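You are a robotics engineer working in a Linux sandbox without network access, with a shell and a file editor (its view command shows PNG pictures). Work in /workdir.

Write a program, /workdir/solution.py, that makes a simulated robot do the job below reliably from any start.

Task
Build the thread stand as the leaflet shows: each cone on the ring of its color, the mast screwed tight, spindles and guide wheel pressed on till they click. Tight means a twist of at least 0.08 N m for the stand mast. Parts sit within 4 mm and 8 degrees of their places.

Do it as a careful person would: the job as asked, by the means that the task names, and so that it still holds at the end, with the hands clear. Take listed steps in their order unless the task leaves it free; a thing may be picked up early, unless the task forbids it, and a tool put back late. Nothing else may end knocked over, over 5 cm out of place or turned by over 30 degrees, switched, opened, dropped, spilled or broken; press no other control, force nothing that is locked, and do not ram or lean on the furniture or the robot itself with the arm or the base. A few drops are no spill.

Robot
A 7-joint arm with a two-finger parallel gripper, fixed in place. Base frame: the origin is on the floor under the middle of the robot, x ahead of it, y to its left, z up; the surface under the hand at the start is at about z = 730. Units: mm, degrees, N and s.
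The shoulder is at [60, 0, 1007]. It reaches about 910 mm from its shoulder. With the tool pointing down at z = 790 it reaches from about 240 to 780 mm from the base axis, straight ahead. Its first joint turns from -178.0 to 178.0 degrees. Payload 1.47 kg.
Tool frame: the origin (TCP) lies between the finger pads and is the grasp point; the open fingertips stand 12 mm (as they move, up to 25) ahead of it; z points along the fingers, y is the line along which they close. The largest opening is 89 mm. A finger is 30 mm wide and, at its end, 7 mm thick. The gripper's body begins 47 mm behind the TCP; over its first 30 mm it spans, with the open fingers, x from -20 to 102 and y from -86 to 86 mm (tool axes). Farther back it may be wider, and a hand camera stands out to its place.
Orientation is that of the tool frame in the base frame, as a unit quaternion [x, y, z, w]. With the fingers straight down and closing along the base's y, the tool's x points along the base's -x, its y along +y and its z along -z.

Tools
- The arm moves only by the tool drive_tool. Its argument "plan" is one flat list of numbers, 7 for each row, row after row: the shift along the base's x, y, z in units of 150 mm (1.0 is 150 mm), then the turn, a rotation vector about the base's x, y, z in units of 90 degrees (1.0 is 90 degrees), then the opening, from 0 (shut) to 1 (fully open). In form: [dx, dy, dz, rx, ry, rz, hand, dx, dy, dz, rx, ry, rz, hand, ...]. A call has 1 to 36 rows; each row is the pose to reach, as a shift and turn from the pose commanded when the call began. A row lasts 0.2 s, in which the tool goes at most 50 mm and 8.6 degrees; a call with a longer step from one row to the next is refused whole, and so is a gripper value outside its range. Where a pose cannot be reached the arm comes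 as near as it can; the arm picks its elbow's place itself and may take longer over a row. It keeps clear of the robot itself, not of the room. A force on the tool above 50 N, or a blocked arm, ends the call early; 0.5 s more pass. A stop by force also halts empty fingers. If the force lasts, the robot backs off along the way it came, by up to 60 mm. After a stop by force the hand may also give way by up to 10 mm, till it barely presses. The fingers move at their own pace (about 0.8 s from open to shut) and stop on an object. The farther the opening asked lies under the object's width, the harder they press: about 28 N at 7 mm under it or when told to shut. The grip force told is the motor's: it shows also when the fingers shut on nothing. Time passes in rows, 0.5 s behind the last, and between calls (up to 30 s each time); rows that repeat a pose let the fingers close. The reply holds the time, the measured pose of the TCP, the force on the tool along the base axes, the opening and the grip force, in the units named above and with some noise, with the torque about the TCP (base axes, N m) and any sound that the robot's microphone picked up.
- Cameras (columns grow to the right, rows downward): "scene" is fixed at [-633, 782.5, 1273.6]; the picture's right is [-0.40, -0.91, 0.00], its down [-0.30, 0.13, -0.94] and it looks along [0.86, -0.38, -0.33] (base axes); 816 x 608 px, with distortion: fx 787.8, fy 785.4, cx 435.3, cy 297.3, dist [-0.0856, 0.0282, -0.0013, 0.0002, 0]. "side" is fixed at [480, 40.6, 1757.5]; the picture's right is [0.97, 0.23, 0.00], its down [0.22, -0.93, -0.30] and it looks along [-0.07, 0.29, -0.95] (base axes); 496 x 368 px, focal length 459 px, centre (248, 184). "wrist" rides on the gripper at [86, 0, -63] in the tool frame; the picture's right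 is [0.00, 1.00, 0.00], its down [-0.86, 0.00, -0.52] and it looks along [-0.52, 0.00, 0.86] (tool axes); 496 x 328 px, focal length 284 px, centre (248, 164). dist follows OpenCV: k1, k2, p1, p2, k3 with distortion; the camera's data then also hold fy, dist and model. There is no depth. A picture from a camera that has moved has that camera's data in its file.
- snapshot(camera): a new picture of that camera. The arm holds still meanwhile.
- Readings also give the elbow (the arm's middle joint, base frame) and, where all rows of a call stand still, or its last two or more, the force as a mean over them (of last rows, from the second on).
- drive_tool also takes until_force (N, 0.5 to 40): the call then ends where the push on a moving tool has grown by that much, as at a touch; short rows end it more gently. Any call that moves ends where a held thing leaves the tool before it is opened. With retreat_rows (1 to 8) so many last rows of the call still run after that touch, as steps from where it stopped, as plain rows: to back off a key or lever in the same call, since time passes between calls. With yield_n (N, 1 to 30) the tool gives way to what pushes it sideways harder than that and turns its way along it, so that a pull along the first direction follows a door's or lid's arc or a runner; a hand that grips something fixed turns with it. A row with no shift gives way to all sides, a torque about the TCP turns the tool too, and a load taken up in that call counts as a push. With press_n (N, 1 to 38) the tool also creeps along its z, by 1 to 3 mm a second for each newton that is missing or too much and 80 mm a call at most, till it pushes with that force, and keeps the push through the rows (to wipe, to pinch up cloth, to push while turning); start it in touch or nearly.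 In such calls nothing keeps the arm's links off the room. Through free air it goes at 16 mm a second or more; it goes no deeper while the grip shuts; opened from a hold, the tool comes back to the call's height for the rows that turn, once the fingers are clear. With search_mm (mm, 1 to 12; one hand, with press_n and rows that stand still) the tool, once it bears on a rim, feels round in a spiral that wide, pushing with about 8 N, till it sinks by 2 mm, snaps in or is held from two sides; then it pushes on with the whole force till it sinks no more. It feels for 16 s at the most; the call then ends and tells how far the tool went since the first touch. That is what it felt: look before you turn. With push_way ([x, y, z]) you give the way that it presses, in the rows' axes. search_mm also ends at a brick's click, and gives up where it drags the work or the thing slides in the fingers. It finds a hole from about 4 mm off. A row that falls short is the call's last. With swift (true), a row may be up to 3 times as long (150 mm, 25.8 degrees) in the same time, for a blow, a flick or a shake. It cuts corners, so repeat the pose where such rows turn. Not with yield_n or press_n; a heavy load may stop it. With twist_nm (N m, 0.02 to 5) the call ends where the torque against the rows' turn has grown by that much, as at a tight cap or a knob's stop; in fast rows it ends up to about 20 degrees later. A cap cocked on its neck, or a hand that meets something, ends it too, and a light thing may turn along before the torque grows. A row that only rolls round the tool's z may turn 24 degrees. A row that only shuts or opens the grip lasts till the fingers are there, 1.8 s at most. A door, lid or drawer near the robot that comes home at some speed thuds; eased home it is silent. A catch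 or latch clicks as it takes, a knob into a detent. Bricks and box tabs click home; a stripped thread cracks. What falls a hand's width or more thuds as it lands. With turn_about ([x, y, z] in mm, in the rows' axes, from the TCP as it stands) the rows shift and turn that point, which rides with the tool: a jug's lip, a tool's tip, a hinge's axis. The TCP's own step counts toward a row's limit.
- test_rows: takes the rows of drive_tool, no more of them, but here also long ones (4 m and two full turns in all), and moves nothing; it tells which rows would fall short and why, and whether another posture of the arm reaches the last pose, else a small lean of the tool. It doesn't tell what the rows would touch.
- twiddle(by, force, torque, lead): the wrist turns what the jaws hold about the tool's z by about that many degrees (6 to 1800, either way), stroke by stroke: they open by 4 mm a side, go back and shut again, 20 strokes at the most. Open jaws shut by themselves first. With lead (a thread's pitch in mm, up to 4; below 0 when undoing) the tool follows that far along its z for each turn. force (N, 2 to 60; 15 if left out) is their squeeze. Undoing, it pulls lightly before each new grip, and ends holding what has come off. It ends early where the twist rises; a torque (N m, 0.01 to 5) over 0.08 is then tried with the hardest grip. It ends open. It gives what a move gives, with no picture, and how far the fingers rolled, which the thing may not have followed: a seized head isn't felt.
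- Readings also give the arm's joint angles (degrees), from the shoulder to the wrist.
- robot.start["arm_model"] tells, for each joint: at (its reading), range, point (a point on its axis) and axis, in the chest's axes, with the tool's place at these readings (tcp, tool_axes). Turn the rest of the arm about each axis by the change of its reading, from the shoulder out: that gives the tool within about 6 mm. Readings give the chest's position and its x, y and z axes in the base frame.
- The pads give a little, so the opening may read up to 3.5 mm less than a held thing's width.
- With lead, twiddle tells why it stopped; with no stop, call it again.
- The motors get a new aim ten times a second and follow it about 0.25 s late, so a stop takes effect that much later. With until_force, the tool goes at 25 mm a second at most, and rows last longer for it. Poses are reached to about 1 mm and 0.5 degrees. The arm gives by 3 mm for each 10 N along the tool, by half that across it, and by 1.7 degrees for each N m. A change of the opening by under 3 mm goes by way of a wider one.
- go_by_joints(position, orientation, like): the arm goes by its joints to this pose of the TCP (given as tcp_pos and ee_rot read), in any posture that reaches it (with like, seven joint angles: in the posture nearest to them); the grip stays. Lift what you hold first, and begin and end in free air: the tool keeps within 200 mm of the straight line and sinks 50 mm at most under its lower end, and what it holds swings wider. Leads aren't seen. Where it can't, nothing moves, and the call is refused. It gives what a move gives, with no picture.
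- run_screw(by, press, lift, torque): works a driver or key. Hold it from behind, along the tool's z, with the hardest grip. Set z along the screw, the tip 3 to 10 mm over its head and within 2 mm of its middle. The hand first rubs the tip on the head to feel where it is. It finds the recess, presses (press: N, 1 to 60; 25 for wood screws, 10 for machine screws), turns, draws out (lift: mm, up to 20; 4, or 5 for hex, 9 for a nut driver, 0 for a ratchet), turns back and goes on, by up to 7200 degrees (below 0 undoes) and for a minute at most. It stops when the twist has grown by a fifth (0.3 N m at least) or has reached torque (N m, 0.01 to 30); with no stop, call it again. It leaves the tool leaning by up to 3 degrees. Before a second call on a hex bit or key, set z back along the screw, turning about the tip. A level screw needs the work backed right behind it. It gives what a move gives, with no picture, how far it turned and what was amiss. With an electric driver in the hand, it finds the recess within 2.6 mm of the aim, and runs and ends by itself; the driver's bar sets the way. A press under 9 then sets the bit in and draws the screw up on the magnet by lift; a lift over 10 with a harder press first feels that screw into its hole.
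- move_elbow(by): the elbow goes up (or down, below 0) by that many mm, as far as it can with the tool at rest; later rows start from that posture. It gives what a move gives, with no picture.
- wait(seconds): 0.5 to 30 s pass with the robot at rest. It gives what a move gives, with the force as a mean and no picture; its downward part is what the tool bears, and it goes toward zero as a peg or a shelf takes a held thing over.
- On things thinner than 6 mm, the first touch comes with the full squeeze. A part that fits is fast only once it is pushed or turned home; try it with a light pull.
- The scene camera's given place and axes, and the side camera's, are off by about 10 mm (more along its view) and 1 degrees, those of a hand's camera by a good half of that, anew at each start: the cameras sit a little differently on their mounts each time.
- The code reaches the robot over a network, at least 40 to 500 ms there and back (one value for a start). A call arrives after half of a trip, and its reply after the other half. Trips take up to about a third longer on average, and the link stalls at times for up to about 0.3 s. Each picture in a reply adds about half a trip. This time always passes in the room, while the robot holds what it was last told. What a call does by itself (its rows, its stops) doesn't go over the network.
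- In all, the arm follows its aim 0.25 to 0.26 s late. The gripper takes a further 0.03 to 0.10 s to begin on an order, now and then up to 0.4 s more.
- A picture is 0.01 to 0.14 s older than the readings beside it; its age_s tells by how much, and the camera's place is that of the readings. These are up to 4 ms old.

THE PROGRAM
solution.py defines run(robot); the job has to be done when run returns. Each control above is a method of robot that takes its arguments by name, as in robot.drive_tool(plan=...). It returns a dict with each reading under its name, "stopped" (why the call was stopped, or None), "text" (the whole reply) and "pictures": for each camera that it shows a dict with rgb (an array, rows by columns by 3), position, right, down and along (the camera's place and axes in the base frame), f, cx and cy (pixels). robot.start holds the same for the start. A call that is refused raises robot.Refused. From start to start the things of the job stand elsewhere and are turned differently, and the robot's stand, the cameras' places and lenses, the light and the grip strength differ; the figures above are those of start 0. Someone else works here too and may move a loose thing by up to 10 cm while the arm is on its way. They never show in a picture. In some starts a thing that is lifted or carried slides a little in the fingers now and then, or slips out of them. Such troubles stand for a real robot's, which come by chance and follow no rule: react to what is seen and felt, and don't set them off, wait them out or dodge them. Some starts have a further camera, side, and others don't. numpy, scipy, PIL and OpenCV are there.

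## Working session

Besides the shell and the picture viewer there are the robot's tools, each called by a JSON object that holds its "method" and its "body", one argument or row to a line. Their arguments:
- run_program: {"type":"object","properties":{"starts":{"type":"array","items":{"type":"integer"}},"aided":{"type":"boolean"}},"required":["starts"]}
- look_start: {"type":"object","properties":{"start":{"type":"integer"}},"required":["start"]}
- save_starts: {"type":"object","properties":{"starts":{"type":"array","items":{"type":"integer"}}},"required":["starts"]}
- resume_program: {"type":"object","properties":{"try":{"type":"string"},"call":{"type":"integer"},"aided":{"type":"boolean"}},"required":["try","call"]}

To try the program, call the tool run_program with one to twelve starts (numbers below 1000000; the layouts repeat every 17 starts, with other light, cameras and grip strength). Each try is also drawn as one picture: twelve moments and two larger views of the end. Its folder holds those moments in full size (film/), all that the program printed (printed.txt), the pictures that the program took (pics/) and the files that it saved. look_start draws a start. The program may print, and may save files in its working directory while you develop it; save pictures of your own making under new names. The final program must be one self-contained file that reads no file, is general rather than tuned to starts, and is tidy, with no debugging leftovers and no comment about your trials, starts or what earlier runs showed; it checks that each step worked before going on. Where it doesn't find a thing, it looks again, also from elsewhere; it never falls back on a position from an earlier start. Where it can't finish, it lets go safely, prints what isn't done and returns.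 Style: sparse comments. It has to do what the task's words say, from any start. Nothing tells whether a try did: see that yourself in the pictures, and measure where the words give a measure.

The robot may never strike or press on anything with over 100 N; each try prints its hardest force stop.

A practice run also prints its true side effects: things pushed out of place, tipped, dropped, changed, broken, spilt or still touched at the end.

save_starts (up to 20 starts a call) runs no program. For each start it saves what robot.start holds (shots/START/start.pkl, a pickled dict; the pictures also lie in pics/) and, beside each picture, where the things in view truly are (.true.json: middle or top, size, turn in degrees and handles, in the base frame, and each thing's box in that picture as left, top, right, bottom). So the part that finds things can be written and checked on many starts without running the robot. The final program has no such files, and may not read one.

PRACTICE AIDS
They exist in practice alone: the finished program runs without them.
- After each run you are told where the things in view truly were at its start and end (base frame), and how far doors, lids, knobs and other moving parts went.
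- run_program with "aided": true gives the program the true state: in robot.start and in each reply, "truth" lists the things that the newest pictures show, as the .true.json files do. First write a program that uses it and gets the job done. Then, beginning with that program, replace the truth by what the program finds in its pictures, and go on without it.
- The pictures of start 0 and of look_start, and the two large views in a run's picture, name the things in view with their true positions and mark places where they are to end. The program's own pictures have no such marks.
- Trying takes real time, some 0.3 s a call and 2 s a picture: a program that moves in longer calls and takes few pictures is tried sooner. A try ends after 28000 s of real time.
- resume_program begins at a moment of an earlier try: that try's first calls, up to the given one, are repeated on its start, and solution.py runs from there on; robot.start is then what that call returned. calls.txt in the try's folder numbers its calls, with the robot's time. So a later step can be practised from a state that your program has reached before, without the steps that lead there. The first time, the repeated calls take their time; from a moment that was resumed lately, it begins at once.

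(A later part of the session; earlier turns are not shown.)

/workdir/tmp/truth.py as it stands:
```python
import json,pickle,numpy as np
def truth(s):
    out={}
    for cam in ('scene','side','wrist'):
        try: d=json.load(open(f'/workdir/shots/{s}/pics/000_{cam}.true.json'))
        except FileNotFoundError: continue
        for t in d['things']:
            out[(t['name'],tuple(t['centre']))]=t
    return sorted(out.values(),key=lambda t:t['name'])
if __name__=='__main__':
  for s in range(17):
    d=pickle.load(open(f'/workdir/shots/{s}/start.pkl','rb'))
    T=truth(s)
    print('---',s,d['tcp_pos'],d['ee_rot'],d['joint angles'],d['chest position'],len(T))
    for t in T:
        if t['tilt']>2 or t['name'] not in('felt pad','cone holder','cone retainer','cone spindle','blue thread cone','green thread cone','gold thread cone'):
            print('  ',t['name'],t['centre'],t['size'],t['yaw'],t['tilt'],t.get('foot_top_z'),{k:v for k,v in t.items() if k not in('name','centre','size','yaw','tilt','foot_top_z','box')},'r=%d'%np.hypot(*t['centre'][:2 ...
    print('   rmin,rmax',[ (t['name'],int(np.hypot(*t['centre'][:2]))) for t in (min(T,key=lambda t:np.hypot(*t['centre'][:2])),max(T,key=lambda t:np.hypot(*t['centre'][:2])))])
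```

```bash
cd /workdir; cat > tmp/geo.py <<'E'
import numpy as np,cv2,json,pickle
def ray(c,u,v):
    K=np.array([[c['f'],0,c['cx']],[0,c.get('fy',c['f']),c['cy']],[0,0,1]])
    p=cv2.undistortPoints(np.array([[[u,v]]],float),K,np.array(c.get('dist',[0]*5),float))[0,0]
    return np.array(c['right'])*p[0]+np.array(c['down'])*p[1]+np.array(c['along'])
def onz(c,u,v,z):
    r=ray(c,u,v);o=np.array(c['position']);return o+r*(z-o[2])/r[2]
def tri(obs):
    A=np.zeros((3,3));b=np.zeros(3)
    for c,u,v in obs:
        r=ray(c,u,v);r/=np.linalg.norm(r);M=np.eye(3)-np.outer(r,r);A+=M;b+=M@np.array(c['position'])
    return np.linalg.solve(A,b)
E
python3 -c "
import sys;sys.path.insert(0,'tmp')
from geo import *
d=pickle.load(open('shots/0/start.pkl','rb'))['pictures']
S,T=d['scene'],d['side']
print('base',onz(T,301,181,755),tri([(S,370,352),(T,301,181)]))
print('leaflet br',tri([(S,330,317),(T,420,217)]))
print('leaflet bl',tri([(S,217,400),(T,309,92)]))
print('wheel',onz(T,382,289,750))
d=pickle.load(open('shots/2/start.pkl','rb'))['pictures']
S,T=d['scene'],d['side']
k=816/612
for a,b in (((1381,137),(1230,14)),((1542,121),(1404,76)),((1572,243),(1385,177)),((1420,275),(1210,118))):
  print(tri([(S,(a[0]-1224)*k,a[1]*k),(T,b[0]-992,b[1])]))
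"
cat > solution.py <<'E'
import numpy as np, cv2
from scipy.spatial.transform import Rotation as Rot

def run(robot):
    st={'r':robot.start}
    def pose():
        return np.array(st['r']['tcp_pos'],float),Rot.from_quat(st['r']['ee_rot'])
    def go(p,R,h=1.0):
        p0,R0=pose()
        d=np.array(p)-p0; rv=(R*R0.inv()).as_rotvec(degrees=True)
        n=int(max(np.linalg.norm(d)/40,np.linalg.norm(rv)/8))+1
        rows=[]
        for i in range(1,n+1): rows+=list(d*i/n/150)+list(rv*i/n/90)+[h]
        st['r']=robot.drive_tool(plan=[float(x) for x in rows])
        print(st['r']['text'], list(st['r'].get('pictures',{})))
    def down(yaw,pitch=0):
        return Rot.from_euler('z',yaw,degrees=True)*Rot.from_euler('y',-pitch,degrees=True)*Rot.from_quat([0,1,0,0])
    def look(target,dist,yaw,pitch):
        R=down(yaw,pitch)
        a=R.apply([-0.5163,0,0.8565])
        go(np.array(target)-a*dist-R.apply([86,0,-63]),R)
        r=robot.snapshot(camera='wrist'); print(r['text'][:300],list(r))
    print([ (t) for t in robot.start.get('truth',[])])
    u=np.array([.7071,-.7071,0]);v=np.array([.7071,.7071,0])
    L=np.array([665,555,850.])
    look(L,330,45,20)
    for du in (-125,-42,42,125):
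        look(L+u*du+v*30+[0,0,42],170,45,20)
    for du in (125,42,-42,-125):
        look(L+u*du+v*-5+[0,0,-10],190,45,5)
E
```

```text
base [523.13694064 380.70028401 755.        ] [525.19813965 386.01438382 751.61783025]
leaflet br [812.48180458 374.32278088 715.04694598]
leaflet bl [500.74429309 641.13295243 719.59539254]
wheel [741.06458184 184.52115956 750.        ]
[625.51511203 789.0976714  980.82747332]
[930.10320071 499.22088925 976.61621891]
[919.04573744 397.76946699 667.34523739]
[519.52093363 683.42770009 731.01170073]
```

```bash
cd /workdir; python3 - <<'E'
s=open('solution.py').read()
i=s.index("    L=np.array")
s=s[:i]+'''    L=np.array([702,553,853.])
    up=v*0.47+np.array([0,0,0.88])
    look(L,330,45,15)
    for du in (-140,-47,47,140):
        look(L+u*du+up*60,165,45,15)
    for du in (140,47,-47,-140):
        look(L+u*du+up*-20,200,45,0)
    for du in (-100,50):
        look(L+u*du+up*-100,230,45,-5)
'''
open('solution.py','w').write(s)
E
```

```text
(no output)
```

{"method": "run_program", "body": {
  "starts": [0],
  "aided": true
}}

```text
start 0: the program ran to its end; ended at 12 s after 22 calls; force stops 0; side effects: none; picture: runs/002_start0/film.png
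truly, at the start (base frame, mm): felt pad middle [314.0, 284.0, 735.0], turned 116.0 degrees; cone holder middle [279.0, 369.0, 761.0], turned -6.0 degrees; gold thread cone middle [166.0, 427.0, 772.0], turned -89.0 degrees; cone retainer middle [426.0, 179.0, 737.0], turned -23.0 degrees; felt pad middle [332.0, 517.0, 746.0], turned -45.0 degrees; cone holder middle [209.0, 528.0, 761.0], turned 125.0 degrees; green thread cone middle [369.0, 638.0, 783.0], turned -98.0 degrees; cone retainer middle [809.0, 239.0, 748.0], turned -158.0 degrees; felt pad middle [391.0, 457.0, 746.0], turned -45.0 degrees; cone holder middle [342.0, 384.0, 761.0], turned 52.0 degrees; blue thread cone middle [465.0, 559.0, 783.0], turned 155.0 degrees; cone retainer middle [578.0, 155.0, 748.0], turned -43.0 degrees; cone spindle middle [607.0, 253.0, 810.0], turned -45.0 degrees; cone spindle middle [573.0, 219.0, 810.0], turned -45.0 degrees; cone spindle middle [539.0, 185.0, 810.0], turned -45.0 degrees; stand mast middle [668.0, 315.0, 836.0], turned -45.0 degrees
truly, at the end (base frame, mm): felt pad middle [314.0, 284.0, 735.0], turned 116.0 degrees; cone holder middle [279.0, 369.0, 761.0], turned -6.0 degrees; gold thread cone middle [166.0, 427.0, 772.0], turned -89.0 degrees; cone retainer middle [426.0, 179.0, 737.0], turned -23.0 degrees; felt pad middle [332.0, 517.0, 746.0], turned -45.0 degrees; cone holder middle [209.0, 528.0, 761.0], turned 125.0 degrees; green thread cone middle [369.0, 638.0, 783.0], turned -98.0 degrees; cone retainer middle [809.0, 239.0, 748.0], turned -158.0 degrees; felt pad middle [391.0, 457.0, 746.0], turned -45.0 degrees; cone holder middle [342.0, 384.0, 761.0], turned 52.0 degrees; blue thread cone middle [465.0, 559.0, 783.0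], turned 155.0 degrees; cone retainer middle [578.0, 155.0, 748.0], turned -43.0 degrees; cone spindle middle [607.0, 253.0, 810.0], turned -45.0 degrees; cone spindle middle [573.0, 219.0, 810.0], turned -45.0 degrees; cone spindle middle [539.0, 185.0, 810.0], turned -45.0 degrees; stand mast middle [668.0, 315.0, 836.0], turned -45.0 degrees
, 'taken', 'truth', 'pictures']
clock: 8.8
tcp_pos: [610.3, 497.6, 1022.2]
ee_rot: [-0.379, 0.916, 0.049, 0.121]
contact_force: [0.1, 0.0, 0.4]
torque: [0.01, -0.02, 0.01]
finger_gap: 89.1
grasp_force: 0.0
joint angles: [34.0, 60.6, 39.2, 23.4, -35.2, 85.5, -176.2]
elbow: [269.1, 180.4, 1115.5]
out of reach, approached as far as the arm can: row 1 (row 1: joint 7 at its end (1 is at the shoulder); short by 35.0 mm and 5.0 degrees)
joints allow a turn about the tool's z of: [350.0, 0.0]
chest position: [0.0, 0.0, 1006.9]
chest axes: [[1.0, 0.0, 0.0], [0.0, 1.0, 0.0], [0.0, 0.0, 1.0]] []
taken ['stopped', 'text', 'taken', 'truth', 'pictures']
clock: 9.7
tcp_pos: [609.3, 498.3, 1021.2]
ee_rot: [-0.379, 0.916, 0.049, 0.12]
contact_force: [0.1, -0.3, -0.7]
torque: [-0.01, 0.02, 0.0]
finger_gap: 89.1
grasp_force: 0.0
joint angles: [33.7, 60.3, 39.5, 24.4, -35.3, 85.2, -175.9]
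elbow: [271.8, 180.3, 1115.9]
out of reach, approached as far as the arm can: row 1 (row 1: joint 7 at its end (1 is at the shoulder); short by 37.0 mm and 4.0 degrees)
joints allow a turn about the tool's z of: [350.0, 0.0]
chest position: [0.0, 0.0, 1006.9]
chest axes: [[1.0, 0.0, 0.0], [0.0, 1.0, 0.0], [0.0, 0.0, 1.0]] []
taken ['stopped', 'text', 'taken', 'truth', 'pictures']
clock: 10.9
tcp_pos: [609.1, 499.3, 1020.2]
ee_rot: [-0.379, 0.916, 0.05, 0.12]
contact_force: [-0.4, 1.0, 0.6]
torque: [0.01, -0.02, 0.03]
finger_gap: 89.1
grasp_force: 0.1
joint angles: [34.1, 61.1, 40.7, 23.0, -36.7, 85.8, -176.0]
elbow: [262.8, 181.1, 1112.5]
out of reach, approached as far as the arm can: row 1 (row 1: joint 7 at its end (1 is at the shoulder); short by 35.0 mm and 5.0 degrees)
joints allow a turn about the tool's z of: [350.0, 0.0]
chest position: [0.0, 0.0, 1006.9]
chest axes: [[1.0, 0.0, 0.0], [0.0, 1.0, 0.0], [0.0, 0.0, 1.0]] []
taken ['stopped', 'text', 'taken', 'truth', 'pictures']
clock: 11.7
tcp_pos: [610.6, 497.8, 1017.1]
ee_rot: [-0.379, 0.917, 0.048, 0.119]
contact_force: [0.1, 0.5, 0.1]
torque: [0.01, 0.03, 0.01]
finger_gap: 89.1
grasp_force: 0.2
joint angles: [34.0, 61.6, 41.2, 22.6, -37.2, 86.0, -176.0]
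elbow: [271.2, 178.1, 1111.6]
out of reach, approached as far as the arm can: row 1 (row 1: joint 7 at its end (1 is at the shoulder); short by 34.0 mm and 5.0 degrees)
joints allow a turn about the tool's z of: [350.0, 0.0]
chest position: [0.0, 0.0, 1006.9]
chest axes: [[1.0, 0.0, 0.0], [0.0, 1.0, 0.0], [0.0, 0.0, 1.0]] []
taken ['stopped', 'text', 'taken', 'truth', 'pictures']
```

```bash
cd /workdir; ls runs/* runs/*/pics; head -c 1500 runs/002_start0/calls.txt; head -c 3500 runs/002_start0/printed.txt | tail -c 1500; cat > tmp/mont.py <<'E'
import sys,cv2,numpy as np,os
out,cols,scale=sys.argv[1],int(sys.argv[2]),float(sys.argv[3])
ims=[]
for f in sys.argv[4:]:
    im=cv2.imread(f); im=cv2.resize(im,None,fx=scale,fy=scale,interpolation=cv2.INTER_CUBIC if scale>1 else cv2.INTER_AREA)
    if os.environ.get('ROT'): im=im[::-1,::-1].copy()
    cv2.putText(im,os.path.basename(f)[:-4],(4,14),0,0.5,(0,255,255),1); ims.append(im)
h=max(i.shape[0] for i in ims);w=max(i.shape[1] for i in ims)
ims=[cv2.copyMakeBorder(i,0,h-i.shape[0],0,w-i.shape[1],0) for i in ims]
while len(ims)%cols: ims.append(ims[0]*0)
cv2.imwrite(out,np.vstack([np.hstack(ims[i:i+cols]) for i in range(0,len(ims),cols)]),[1,90] if out.endswith('jpg') else [])
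E
ROT=1 python3 tmp/mont.py tmp/m.jpg 2 1.5 $(ls runs/002_start0/pics/*wrist.png | sed -n 2,5p)
```

```text
runs/002_start0:
calls.txt
film
film.png
pics
printed.txt
solution.py

runs/002_start0/pics:
000_scene.json
000_scene.png
000_side.json
000_side.png
000_wrist.json
000_wrist.png
002_wrist.json
002_wrist.png
004_wrist.json
004_wrist.png
006_wrist.json
006_wrist.png
009_wrist.json
009_wrist.png
011_wrist.json
011_wrist.png
013_wrist.json
013_wrist.png
015_wrist.json
015_wrist.png
017_wrist.json
017_wrist.png
019_wrist.json
019_wrist.png
022_wrist.json
022_wrist.png
024_wrist.json
024_wrist.png
1 2.5 s drive_tool
2 2.6 s snapshot
3 3.7 s drive_tool
4 3.7 s snapshot
5 4.5 s drive_tool
6 4.6 s snapshot
7 5.4 s drive_tool
8 5.5 s snapshot
9 6.2 s drive_tool
10 6.3 s snapshot
11 7.1 s drive_tool
12 7.2 s snapshot
13 8.0 s drive_tool
14 8.0 s snapshot
15 8.8 s drive_tool
16 8.9 s snapshot
17 9.7 s drive_tool
18 9.7 s snapshot
19 10.9 s drive_tool
20 10.9 s snapshot
21 11.7 s drive_tool
22 11.8 s snapshot
'cone spindle', 'centre': [539.0, 185.0, 810.0], 'size': [14.0, 14.0, 133.0], 'yaw': -45.0, 'tilt': 0, 'foot_top_z': [744.0, 877.0]}, {'name': 'stand mast', 'centre': [668.0, 315.0, 836.0], 'size': [25.0, 25.0, 191.0], 'yaw': -45.0, 'tilt': 0, 'foot_top_z': [741.0, 932.0]}]
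clock: 2.5
tcp_pos: [605.8, 454.5, 1041.0]
ee_rot: [-0.379, 0.916, 0.052, 0.12]
contact_force: [0.4, 0.0, -0.4]
torque: [0.01, 0.02, -0.01]
finger_gap: 89.1
grasp_force: 0.1
joint angles: [21.4, 43.8, 36.3, 52.3, -25.2, 75.0, -175.6]
elbow: [264.5, 115.4, 1188.9]
joints allow a turn about the tool's z of: [360.0, 0.0]
chest position: [0.1, 0.0, 1006.9]
chest axes: [[1.0, -0.0003, 0.0], [0.0003, 1.0, 0.0], [0.0, 0.0, 1.0]] []
taken ['stopped', 'text', 'taken', 'truth', 'pictures']
clock: 3.7
tcp_pos: [603.5, 500.6, 1027.3]
ee_rot: [-0.38, 0.916, 0.049, 0.119]
contact_force: [1.1, -0.2, -0.1]
torque: [-0.02, -0.02, 0.02]
finger_gap: 89.1
grasp_force: 0.0
joint angles: [35.3, 60.5, 38.0, 22.1, -34.3, 86.7, -176.2]
elbow: [265.1, 185.7, 1115.6]
out of reach, approached as far as the arm can: row 2 (row 2: joint 7 at its end (1 is at the shoulder); short by 25.0 mm and 0.0 degrees)
joints allow a turn about the tool's z of: [350.0, 0.0]
chest position: [0.0, 0.0, 1006.9]
chest axes: [[1.0, 0.0001, 0.0], [-0.0001, 1.0, 0.0], [0.0, 0.0, 1.0]] []
taken ['stopped', 'text', 'taken', 'truth', 'pictures']
clock: 4.5
tcp_pos: [604.5, 501.2, 1027.4]
ee_rot: [-0.379, 0.916, 0.049, 0.121]
contact_force: [-0.7, 0.4, 0.2]
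t
```

View /workdir/tmp/m.jpg

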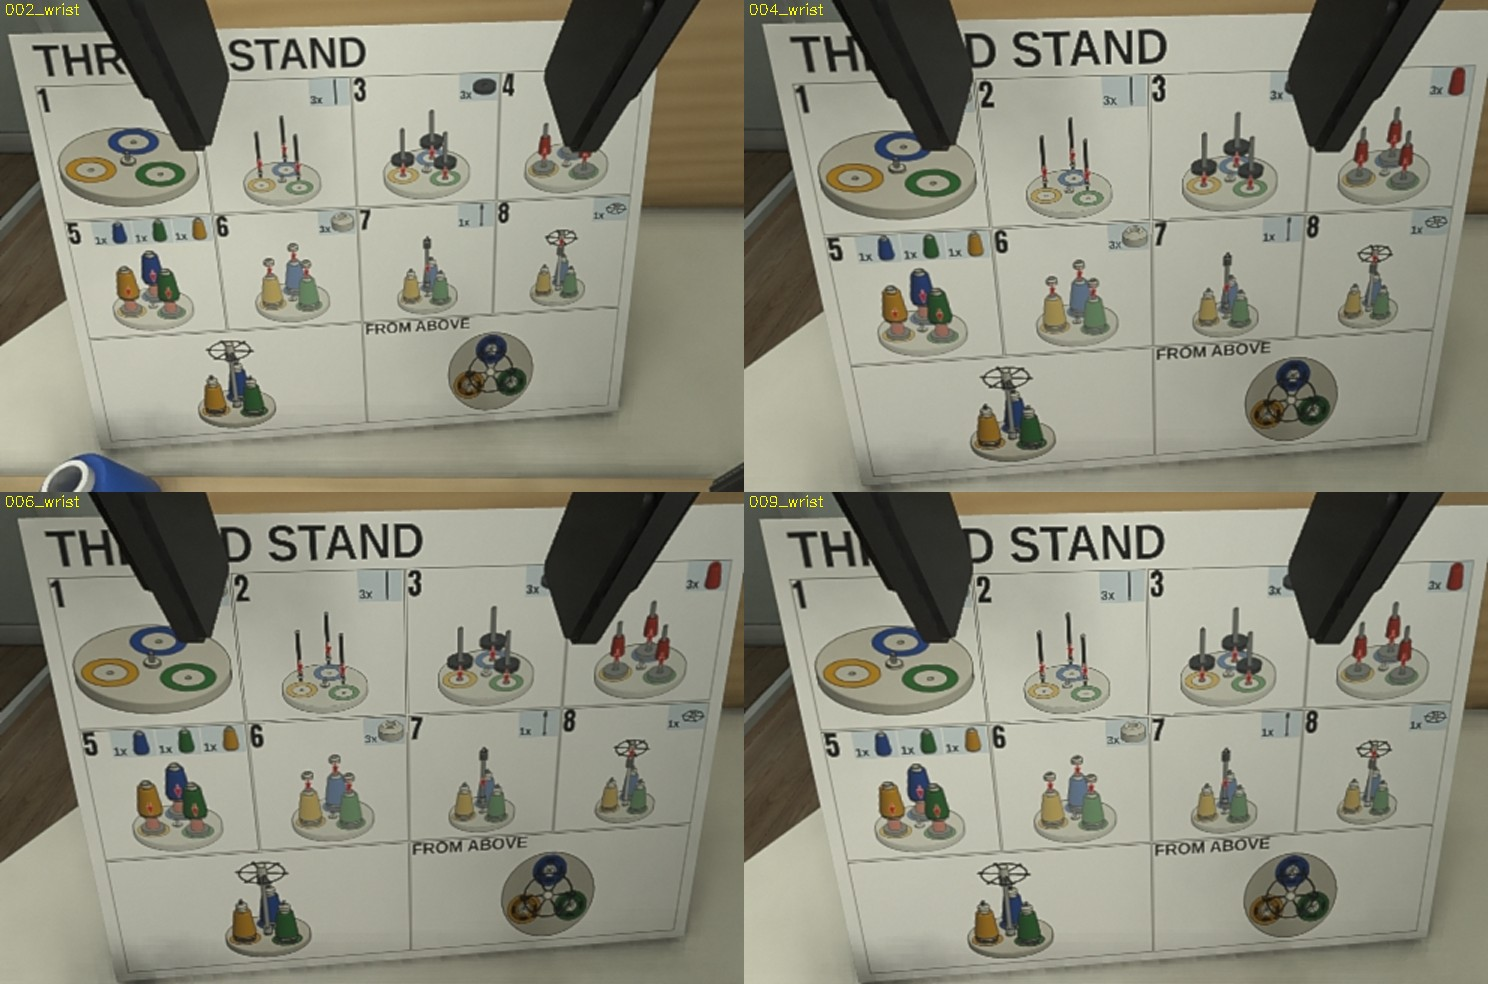

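```bash
cd /workdir; python3 -c "
import sys;sys.path.insert(0,'tmp')
from geo import *
from truth import truth
for t in truth(1): print(t['name'],t['centre'])
d=pickle.load(open('shots/1/start.pkl','rb'))['pictures']
S,T=d['scene'],d['side']
print('base',onz(T,725-496,224,755),'wheel',onz(T,592-496,213,750))
"
cat > solution.py <<'E'
import numpy as np, cv2
from scipy.spatial.transform import Rotation as Rot

def run(robot):
    st={'r':robot.start}
    def pose():
        return np.array(st['r']['tcp_pos'],float),Rot.from_quat(st['r']['ee_rot'])
    def go(p,R,h=1.0):
        p0,R0=pose()
        d=np.array(p)-p0; rv=(R*R0.inv()).as_rotvec(degrees=True)
        n=int(max(np.linalg.norm(d)/40,np.linalg.norm(rv)/8))+1
        rows=[]
        for i in range(1,n+1): rows+=list(d*i/n/150)+list(rv*i/n/90)+[h]
        rows+=rows[-7:]
        st['r']=robot.drive_tool(plan=[float(x) for x in rows])
        print(st['r']['tcp_pos'],st['r']['joint angles'],st['r']['stopped'],'reach' in st['r']['text'])
    def down(yaw,pitch=0):
        return Rot.from_euler('z',yaw,degrees=True)*Rot.from_euler('y',-pitch,degrees=True)*Rot.from_quat([0,1,0,0])
    def look(target,dist,R):
        a=R.apply([-0.5163,0,0.8565])
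        go(np.array(target)-a*dist-R.apply([86,0,-63]),R)
        r=robot.snapshot(camera='wrist')
    print(robot.test_rows(plan=[0,0,-1,0,0,0,1, 3,0,-1,0,0,0,1]))
    st['r']=robot.go_by_joints(position=[450,0,1050],orientation=list(down(90).as_quat()),like=[0,0,0,90,0,90,90])
    print(st['r'])
    look([530,-70,755],330,down(90,-20))
    look([530,-70,755],180,down(90,-20))
    look([530,-70,755],150,down(90,0))
    go([530,-70,1050],down(90))
    look([595,-200,910],140,down(100,0))
    go([500,-200,1050],down(100))
    look([490,-200,860],150,down(170,10))
    go([500,-300,1050],down(170))
    look([600,-350,750],170,down(180,-20))
    look([600,-350,750],150,down(180,0))
    go([500,-300,1050],down(170))
    go([400,0,1000],down(180))
    for t in robot.start['truth']:
        if t['name']=='cone retainer' and t['centre'][0]<400:
            look(t['centre'],135,down(180,-10))
    go([400,0,1000],down(180))
    go([450,150,1000],down(180))
    look([455,170,770],160,down(180,-10))
    go([450,150,1000],down(180))
    look([570,170,810],150,down(180,-20))
    go([500,100,1050],down(180))
    go([500,-100,1050],down(90))
    # leaflet
    n=np.array([-0.88,0,0.47]); up=np.array([0.47,0,0.88])
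    def lk(P,d):
        al=-(n+np.array([0,0,0.5]));al/=np.linalg.norm(al)
        dn=np.array([0,1.,0]); rt=np.cross(dn,al)
        z=0.8565*al+0.5163*dn; x=-0.5163*al-0.8565*dn
        x=-0.5163*al-0.8565*dn; z=0.8565*al-0.5163*dn*-1*-1
        R=Rot.from_matrix(np.array([x,np.cross(z,x),z]).T)
        look(P,d,R)
    B=np.array([668,-70,730.])
    lk(B+up*150+[0,50,0],170)
    lk(B+up*150+[0,-100,0],200)
    go([550,0,1050],down(90))
    lk(B+up*50+[0,-80,0],170)
E
```

```text
blue thread cone [384.0, 114.0, 783.0]
cone holder [318.0, -11.0, 750.0]
cone holder [470.0, 192.0, 761.0]
cone holder [389.0, -9.0, 761.0]
cone retainer [463.0, -299.0, 748.0]
cone retainer [318.0, -71.0, 737.0]
cone retainer [547.0, -197.0, 748.0]
cone spindle [508.0, -200.0, 810.0]
cone spindle [460.0, -200.0, 810.0]
cone spindle [412.0, -200.0, 810.0]
felt pad [434.0, 266.0, 746.0]
felt pad [338.0, 207.0, 742.0]
felt pad [500.0, 97.0, 746.0]
gold thread cone [584.0, 172.0, 783.0]
green thread cone [642.0, 270.0, 783.0]
stand mast [595.0, -200.0, 836.0]
base [527.43636798 -54.07078964 755.        ] wheel [ 584.00736433 -375.4289599   750.        ]
```

```bash
cd /workdir; sed -i 's/B=np.array(\[668,-70,730.\])/B=np.array([722,-56,730.])/; s/\[530,-70,755\]/[527,-54,755]/g; s/\[600,-350,750\]/[584,-375,750]/g; s/\[455,170,770\]/[470,192,770]/; s/\[570,170,810\]/[584,172,820]/' solution.py
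```

```text
(no output)
```

{"method": "run_program", "body": {
  "starts": [1],
  "aided": true
}}

```text
start 1: the program ran to its end; ended at 56 s after 39 calls; force stops 0; side effects: none; picture: runs/003_start1/film.png
truly, at the start (base frame, mm): felt pad middle [434.0, 266.0, 746.0], turned -3.0 degrees; cone holder middle [318.0, -11.0, 750.0], turned -85.0 degrees; gold thread cone middle [584.0, 172.0, 783.0], turned -52.0 degrees; cone retainer middle [463.0, -299.0, 748.0], turned -155.0 degrees; felt pad middle [338.0, 207.0, 742.0], turned -69.0 degrees; cone holder middle [470.0, 192.0, 761.0], turned 135.0 degrees; green thread cone middle [642.0, 270.0, 783.0], turned 146.0 degrees; cone retainer middle [318.0, -71.0, 737.0], turned 180.0 degrees; felt pad middle [500.0, 97.0, 746.0], turned -90.0 degrees; cone holder middle [389.0, -9.0, 761.0], turned -155.0 degrees; blue thread cone middle [384.0, 114.0, 783.0], turned 57.0 degrees; cone retainer middle [547.0, -197.0, 748.0], turned -180.0 degrees; cone spindle middle [508.0, -200.0, 810.0], turned -90.0 degrees; cone spindle middle [460.0, -200.0, 810.0], turned -90.0 degrees; cone spindle middle [412.0, -200.0, 810.0], turned -90.0 degrees; stand mast middle [595.0, -200.0, 836.0], turned -90.0 degrees
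truly, at the end (base frame, mm): felt pad middle [434.0, 266.0, 746.0], turned -3.0 degrees; cone holder middle [318.0, -11.0, 750.0], turned -85.0 degrees; gold thread cone middle [584.0, 172.0, 783.0], turned -52.0 degrees; cone retainer middle [463.0, -299.0, 748.0], turned -155.0 degrees; felt pad middle [338.0, 207.0, 742.0], turned -69.0 degrees; cone holder middle [470.0, 192.0, 761.0], turned 135.0 degrees; green thread cone middle [642.0, 270.0, 783.0], turned 146.0 degrees; cone retainer middle [318.0, -71.0, 737.0], turned 180.0 degrees; felt pad middle [500.0, 97.0, 746.0], turned -90.0 degrees; cone holder middle [389.0, -9.0, 761.0], turned -155.0 degrees; blue thread cone middle [384.0, 114.0, 783.0], turned 57.0 degrees; cone retainer middle [547.0, -197.0, 748.0], turned -180.0 degrees; cone spindle middle [508.0, -200.0, 810.0], turned -90.0 degrees; cone spindle middle [460.0, -200.0, 810.0], turned -90.0 degrees; cone spindle middle [412.0, -200.0, 810.0], turned -90.0 degrees; stand mast middle [595.0, -200.0, 836.0], turned -90.0 degrees
41.0, 755.0]}, {'name': 'cone spindle', 'centre': [508.0, -200.0, 810.0], 'size': [14.0, 14.0, 133.0], 'yaw': -90.0, 'tilt': 0, 'foot_top_z': [744.0, 877.0]}, {'name': 'cone spindle', 'centre': [460.0, -200.0, 810.0], 'size': [14.0, 14.0, 133.0], 'yaw': -90.0, 'tilt': 0, 'foot_top_z': [744.0, 877.0]}, {'name': 'cone spindle', 'centre': [412.0, -200.0, 810.0], 'size': [14.0, 14.0, 133.0], 'yaw': -90.0, 'tilt': 0, 'foot_top_z': [744.0, 877.0]}, {'name': 'stand mast', 'centre': [595.0, -200.0, 836.0], 'size': [25.0, 25.0, 191.0], 'yaw': -90.0, 'tilt': 0, 'foot_top_z': [741.0, 932.0]}], 'pictures': {}}
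[525.4, -57.5, 989.1] [-13.5, -1.2, 15.3, 116.3, -21.4, 66.7, 100.5] None False
[527.1, -31.8, 844.0] [-10.7, 11.6, 14.8, 125.6, -31.3, 49.1, 115.7] None False
[528.0, -44.6, 820.3] [-22.0, 13.5, 16.8, 127.2, -6.1, 40.4, 89.2] None False
[528.9, -70.3, 1052.8] [-23.5, -1.3, 14.7, 104.4, 0.5, 76.7, 81.1] None False
[593.0, -182.9, 965.6] [-30.5, 18.7, 13.7, 93.7, -4.8, 68.3, 64.0] None False
[499.7, -201.5, 1050.6] [-35.2, 0.7, 10.7, 102.5, -0.3, 76.7, 55.8] None False
[494.2, -199.7, 925.7] [-35.2, 11.6, 12.5, 108.4, -5.0, 70.2, -11.1] None False
[497.7, -301.8, 1046.4] [-41.2, 10.7, 7.6, 90.7, -1.7, 78.9, -23.3] None False
[556.3, -376.2, 827.7] [-52.7, 30.5, 14.3, 106.3, 12.4, 29.2, -51.2] None False
[578.0, -373.8, 817.7] [-38.6, 42.0, 3.7, 81.7, -2.7, 56.4, -34.5] None False
[500.1, -298.5, 1049.5] [-36.2, 10.3, 2.4, 90.8, -0.6, 78.7, -24.1] None False
[400.6, -2.4, 1000.2] [-22.0, -27.9, 18.5, 136.4, 8.7, 70.6, -8.2] None False
[293.4, -67.4, 786.5] [23.7, -45.9, -67.6, 176.6, -69.5, 37.7, 22.9] None False
[399.7, 0.2, 1000.9] [54.7, -38.9, -43.3, 135.2, -26.5, 77.0, 25.0] None False
[450.0, 149.2, 996.7] [69.5, -15.7, -44.4, 123.4, -11.5, 68.4, 30.6] None False
[453.5, 191.8, 842.6] [69.3, 0.7, -42.1, 141.9, -9.1, 28.9, 34.8] None False
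[450.5, 150.0, 1001.8] [69.9, -16.0, -44.4, 122.7, -11.6, 69.2, 30.7] None False
[554.4, 169.3, 880.9] [66.6, 9.2, -46.3, 131.7, -1.8, 23.2, 23.1] None False
[497.1, 104.4, 1048.4] [68.1, -9.8, -50.6, 110.1, -7.6, 76.2, 20.0] None False
[502.3, -102.9, 1050.5] [46.1, -9.2, -55.1, 108.6, -7.7, 76.7, 83.2] None False
[745.0, 32.5, 916.5] [55.2, 44.5, -56.0, 102.2, -18.3, 20.2, 136.0] None False
[724.6, -113.2, 935.7] [44.4, 37.8, -58.2, 111.4, -20.5, 7.3, 126.0] None False
[548.8, 1.5, 1049.8] [41.5, 2.0, -42.0, 101.6, 1.2, 76.5, 89.0] None False
[697.5, -95.9, 825.7] [47.6, 52.3, -58.8, 117.8, -19.8, -5.3, 138.2] None False
```

```bash
cd /workdir; head -c 900 runs/003_start1/printed.txt; F=($(ls runs/003_start1/pics/*wrist.png)); echo ${#F[@]}; python3 tmp/mont.py tmp/m.jpg 3 1.3 ${F[@]:1:9};  python3 tmp/mont.py tmp/m2.jpg 2 1.8 ${F[@]:10:4}
```

```text
{'stopped': None, 'text': 'would fall short: row 2 (row 2: the arm is stretched; short by 109.0 mm and 0.0 degrees; no clear posture reaches the last pose from here)', 'would fall short': 'row 2 (row 2: the arm is stretched; short by 109.0 mm and 0.0 degrees; no clear posture reaches the last pose from here)', 'truth': [{'name': 'felt pad', 'centre': [434.0, 266.0, 746.0], 'size': [54.0, 54.0, 10.0], 'yaw': -3.0, 'tilt': 0, 'foot_top_z': [741.0, 751.0]}, {'name': 'cone holder', 'centre': [318.0, -11.0, 750.0], 'size': [30.0, 30.0, 40.0], 'yaw': -85.0, 'tilt': 0, 'foot_top_z': [730.0, 770.0]}, {'name': 'gold thread cone', 'centre': [584.0, 172.0, 783.0], 'size': [56.0, 56.0, 85.0], 'yaw': -52.0, 'tilt': 0, 'foot_top_z': [741.0, 826.0]}, {'name': 'cone retainer', 'centre': [463.0, -299.0, 748.0], 'size': [27.0, 27.0, 14.0], 'yaw': -155.0, 'tilt': 0, 'foot_top_z': [741.0, 755.0]}, {'name': 14
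```

View /workdir/tmp/m.jpg

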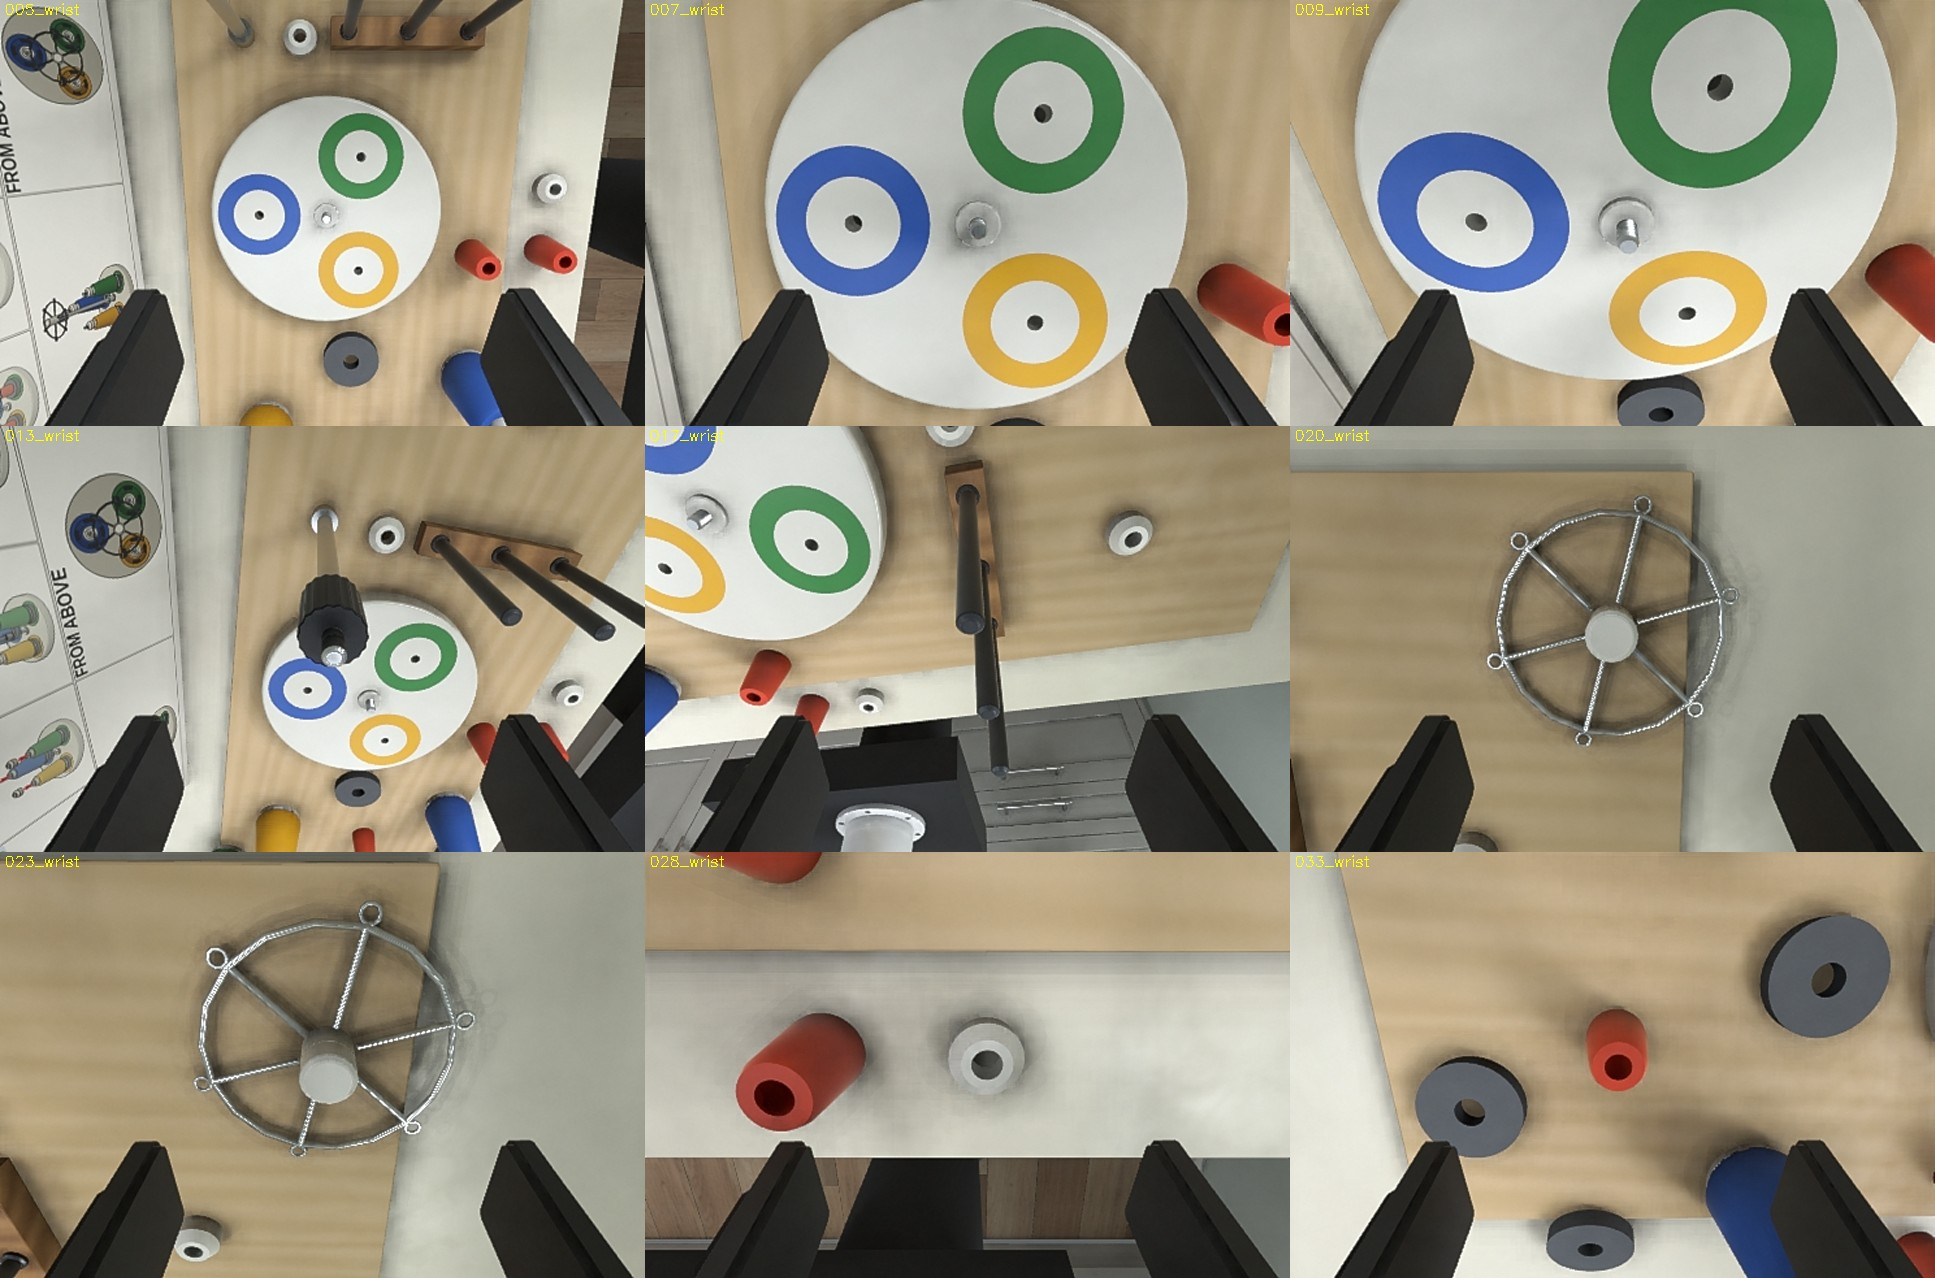

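View /workdir/tmp/m2.jpg

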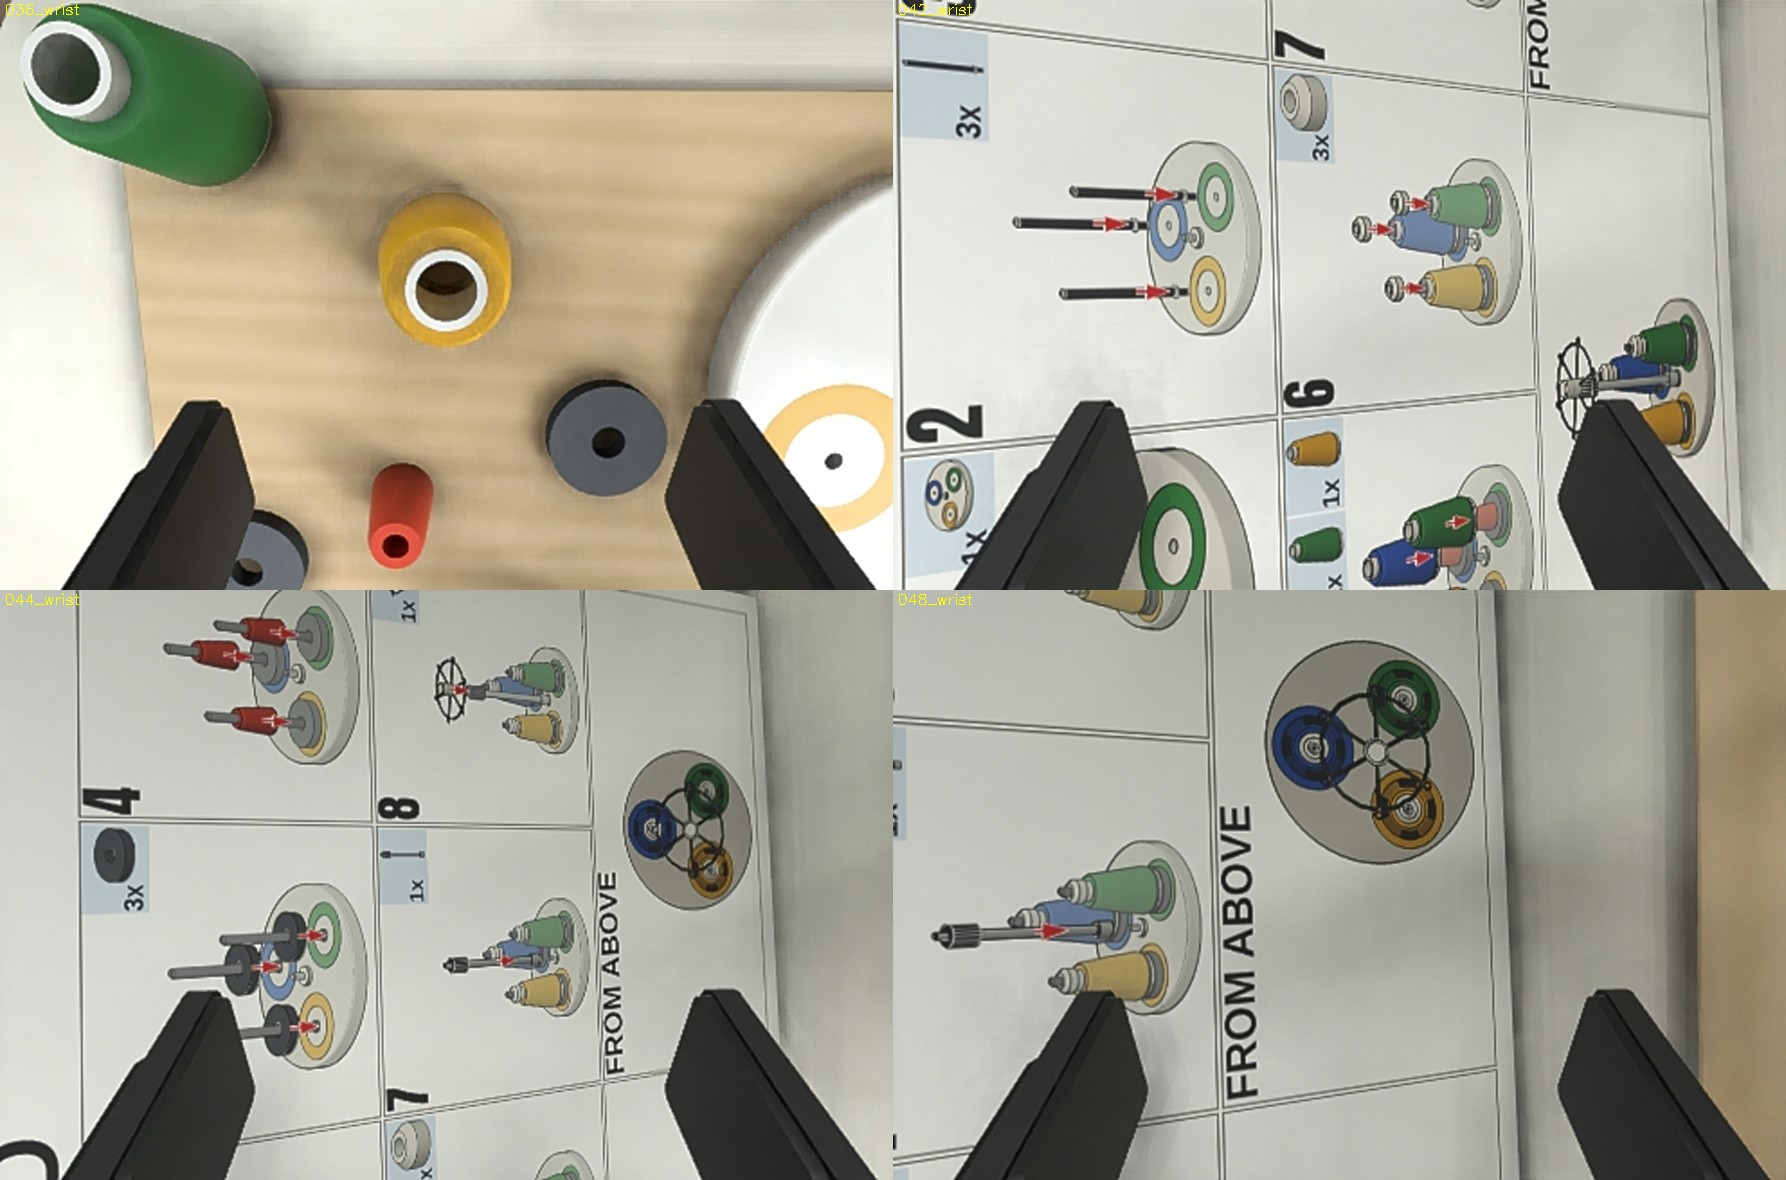

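```bash
cd /workdir; cat runs/003_start1/pics/005_wrist.json; echo; pip list 2>/dev/null | head -40; cat > tmp/cal0.py <<'E'
import sys;sys.path.insert(0,'/workdir/tmp')
from geo import *
from scipy.spatial.transform import Rotation as Rot
from scipy.optimize import least_squares
from scipy.ndimage import map_coordinates
import glob
def load(f):
    c=json.load(open(f[:-4]+'.json')); c['rgb']=cv2.imread(f)[:,:,::-1].astype(np.float32); return c
F=sorted(glob.glob('/workdir/runs/003_start1/pics/*wrist.png'))
V=[load(F[i]) for i in (0,1,2,3,4,5)]
def camof(c,x):
    R=np.array([c['right'],c['down'],c['along']]).T; R=Rot.from_matrix(R).as_matrix()
    return np.array(c['position'])+R@x[:3], R@Rot.from_rotvec(x[3:6],degrees=True).as_matrix()
def proj(c,x,P):
    o,R=camof(c,x); q=(P-o)@R; return q[:,:2]/q[:,2:]*c['f']*(1+x[14]/100)+[c['cx']+x[15],c['cy']+x[16]]
a=np.linspace(0,2*np.pi,60,endpoint=False)
def pts(x):
    P=[];T=[]
    for k in range(3):
        an=np.radians(x[9]+120*k); cc=x[6:9]+x[10]*np.array([np.cos(an),np.sin(an),0])
        for r in x[11:13]:
            P.append(cc+r*np.c_[np.cos(a),np.sin(a),0*a]);T.append(np.c_[np.cos(a),np.sin(a),0*a])
    return np.vstack(P),np.vstack(T)
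x=np.array([0,0,0,0,0,0,525,-55,757,0,57,20,35,0,0,-.5,-.5],float)
for it,rg in enumerate((14,10,6,4,3,3,3)):
    obs=[]
    P,N=pts(x)
    sg=np.tile(np.repeat([1,-1],60),3)
    for c in V:
        g=c['rgb'];sat=g.max(2)-g.min(2)
        p=proj(c,x,P);T=np.c_[-N[:,1],N[:,0],N[:,2]];t=proj(c,x,P+T*.1)-p;n=np.c_[t[:,1],-t[:,0]];n/=np.linalg.norm(n,axis=1)[:,None]
        n*=np.sign(((proj(c,x,P+N*.1)-p)*n).sum(1))[:,None]
        s=np.arange(-rg,rg+.01,.25);q=p[:,None]+n[:,None]*s[None,:,None]
        pr=map_coordinates(sat,[q[...,1],q[...,0]],order=1,cval=np.nan)
        from scipy.ndimage import gaussian_filter1d as g1
        d=g1(pr,3,axis=1,order=1)*sg[:,None]
        ok=np.isfinite(d).all(1);d[~ok]=0;i=d.argmax(1);ok&=(d.max(1)>4)&(i>0)&(i<len(s)-1)
        i=np.clip(i,1,len(s)-2);r_=np.arange(len(i));A,B,C=d[r_,i-1],d[r_,i],d[r_,i+1];off=s[i]+.25*.5*(A-C)/(A-2*B+C-1e-9)
        obs.append((ok,p+n*off[:,None],n))
    free=list(range(13))+([14] if len(sys.argv)>1 else [])
    def res(y):
        z=x.copy();z[free]=y;P,_=pts(z)
        return np.concatenate([((proj(c,z,P)-e)*n).sum(1)[ok] for c,(ok,e,n) in zip(V,obs)]+[z[:3]/20,z[3:6]/2])
    so=least_squares(res,x[free],loss='soft_l1',f_scale=.4);x[free]=so.x
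    print(np.round(x,2),[o[0].sum() for o in obs],np.median(abs(so.fun)))
P,_=pts(x)
for c,(ok,e,n) in zip(V,obs):
    r=((proj(c,x,P)-e)*n).sum(1)[ok]
    if ok.sum(): print(np.linalg.lstsq(n[ok],r,rcond=None)[0].round(2),r.std().round(2))
np.save('/workdir/tmp/x003.npy',x)
E
python3 tmp/cal0.py; python3 tmp/cal0.py f | tail -7
```

```text
{"position": [524.7, -116.1, 1077.5], "right": [-1.0, -0.0027, -0.0077], "down": [-0.0041, 0.9809, 0.1944], "along": [0.0071, 0.1945, -0.9809], "f": 284.5, "cx": 248.0, "cy": 164.0, "age_s": 0.031}
[-4.5500e+00  3.2100e+00  3.1400e+00  2.2000e-01  5.4000e-01  9.0000e-02
  5.2517e+02 -4.9410e+01  7.6119e+02 -4.0000e-02  5.7890e+01  2.1850e+01
  3.5320e+01  0.0000e+00  0.0000e+00 -5.0000e-01 -5.0000e-01] [np.int64(350), np.int64(303), np.int64(238), np.int64(244), np.int64(319), np.int64(197)] 0.27424938151534295
[-4.3500e+00  3.2400e+00  2.8900e+00  2.2000e-01  5.2000e-01  1.2000e-01
  5.2507e+02 -4.9420e+01  7.6130e+02 -2.0000e-02  5.7920e+01  2.2210e+01
  3.5610e+01  0.0000e+00  0.0000e+00 -5.0000e-01 -5.0000e-01] [np.int64(351), np.int64(309), np.int64(241), np.int64(247), np.int64(329), np.int64(188)] 0.15247955230673402
[-4.3600e+00  3.2400e+00  2.8800e+00  2.2000e-01  5.2000e-01  1.2000e-01
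  5.2508e+02 -4.9420e+01  7.6131e+02 -2.0000e-02  5.7920e+01  2.2210e+01
  3.5610e+01  0.0000e+00  0.0000e+00 -5.0000e-01 -5.0000e-01] [np.int64(350), np.int64(309), np.int64(241), np.int64(248), np.int64(327), np.int64(187)] 0.15142909943388277
[-4.3600e+00  3.2400e+00  2.8800e+00  2.2000e-01  5.2000e-01  1.2000e-01
  5.2508e+02 -4.9420e+01  7.6131e+02 -2.0000e-02  5.7920e+01  2.2210e+01
  3.5610e+01  0.0000e+00  0.0000e+00 -5.0000e-01 -5.0000e-01] [np.int64(350), np.int64(309), np.int64(241), np.int64(248), np.int64(327), np.int64(189)] 0.1515384318686036
[-4.3500e+00  3.2400e+00  2.8800e+00  2.2000e-01  5.2000e-01  1.2000e-01
  5.2507e+02 -4.9420e+01  7.6131e+02 -2.0000e-02  5.7920e+01  2.2210e+01
  3.5610e+01  0.0000e+00  0.0000e+00 -5.0000e-01 -5.0000e-01] [np.int64(350), np.int64(309), np.int64(241), np.int64(248), np.int64(327), np.int64(191)] 0.15135668578060102
[-4.3500e+00  3.2400e+00  2.8800e+00  2.2000e-01  5.2000e-01  1.2000e-01
  5.2507e+02 -4.9420e+01  7.6131e+02 -2.0000e-02  5.7920e+01  2.2210e+01
  3.5610e+01  0.0000e+00  0.0000e+00 -5.0000e-01 -5.0000e-01] [np.int64(350), np.int64(309), np.int64(241), np.int64(248), np.int64(327), np.int64(191)] 0.15136919224300877
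[-4.3500e+00  3.2400e+00  2.8800e+00  2.2000e-01  5.2000e-01  1.2000e-01
  5.2507e+02 -4.9420e+01  7.6131e+02 -2.0000e-02  5.7920e+01  2.2210e+01
  3.5610e+01  0.0000e+00  0.0000e+00 -5.0000e-01 -5.0000e-01] [np.int64(350), np.int64(309), np.int64(241), np.int64(248), np.int64(327), np.int64(191)] 0.15136923037160488
[0.02 0.01] 0.26
[-0.03 -0.15] 0.18
[0.13 0.11] 0.19
[-0.13 -0.08] 0.22
[0.02 0.06] 0.31
[0.01 0.02] 0.17
  3.5610e+01  0.0000e+00 -8.0000e-02 -5.0000e-01 -5.0000e-01] [np.int64(350), np.int64(309), np.int64(241), np.int64(248), np.int64(328), np.int64(191)] 0.14934227032389386
[0.03 0.01] 0.26
[-0.03 -0.15] 0.18
[0.14 0.12] 0.19
[-0.13 -0.08] 0.22
[-0.    0.05] 0.31
[0.02 0.03] 0.17
```

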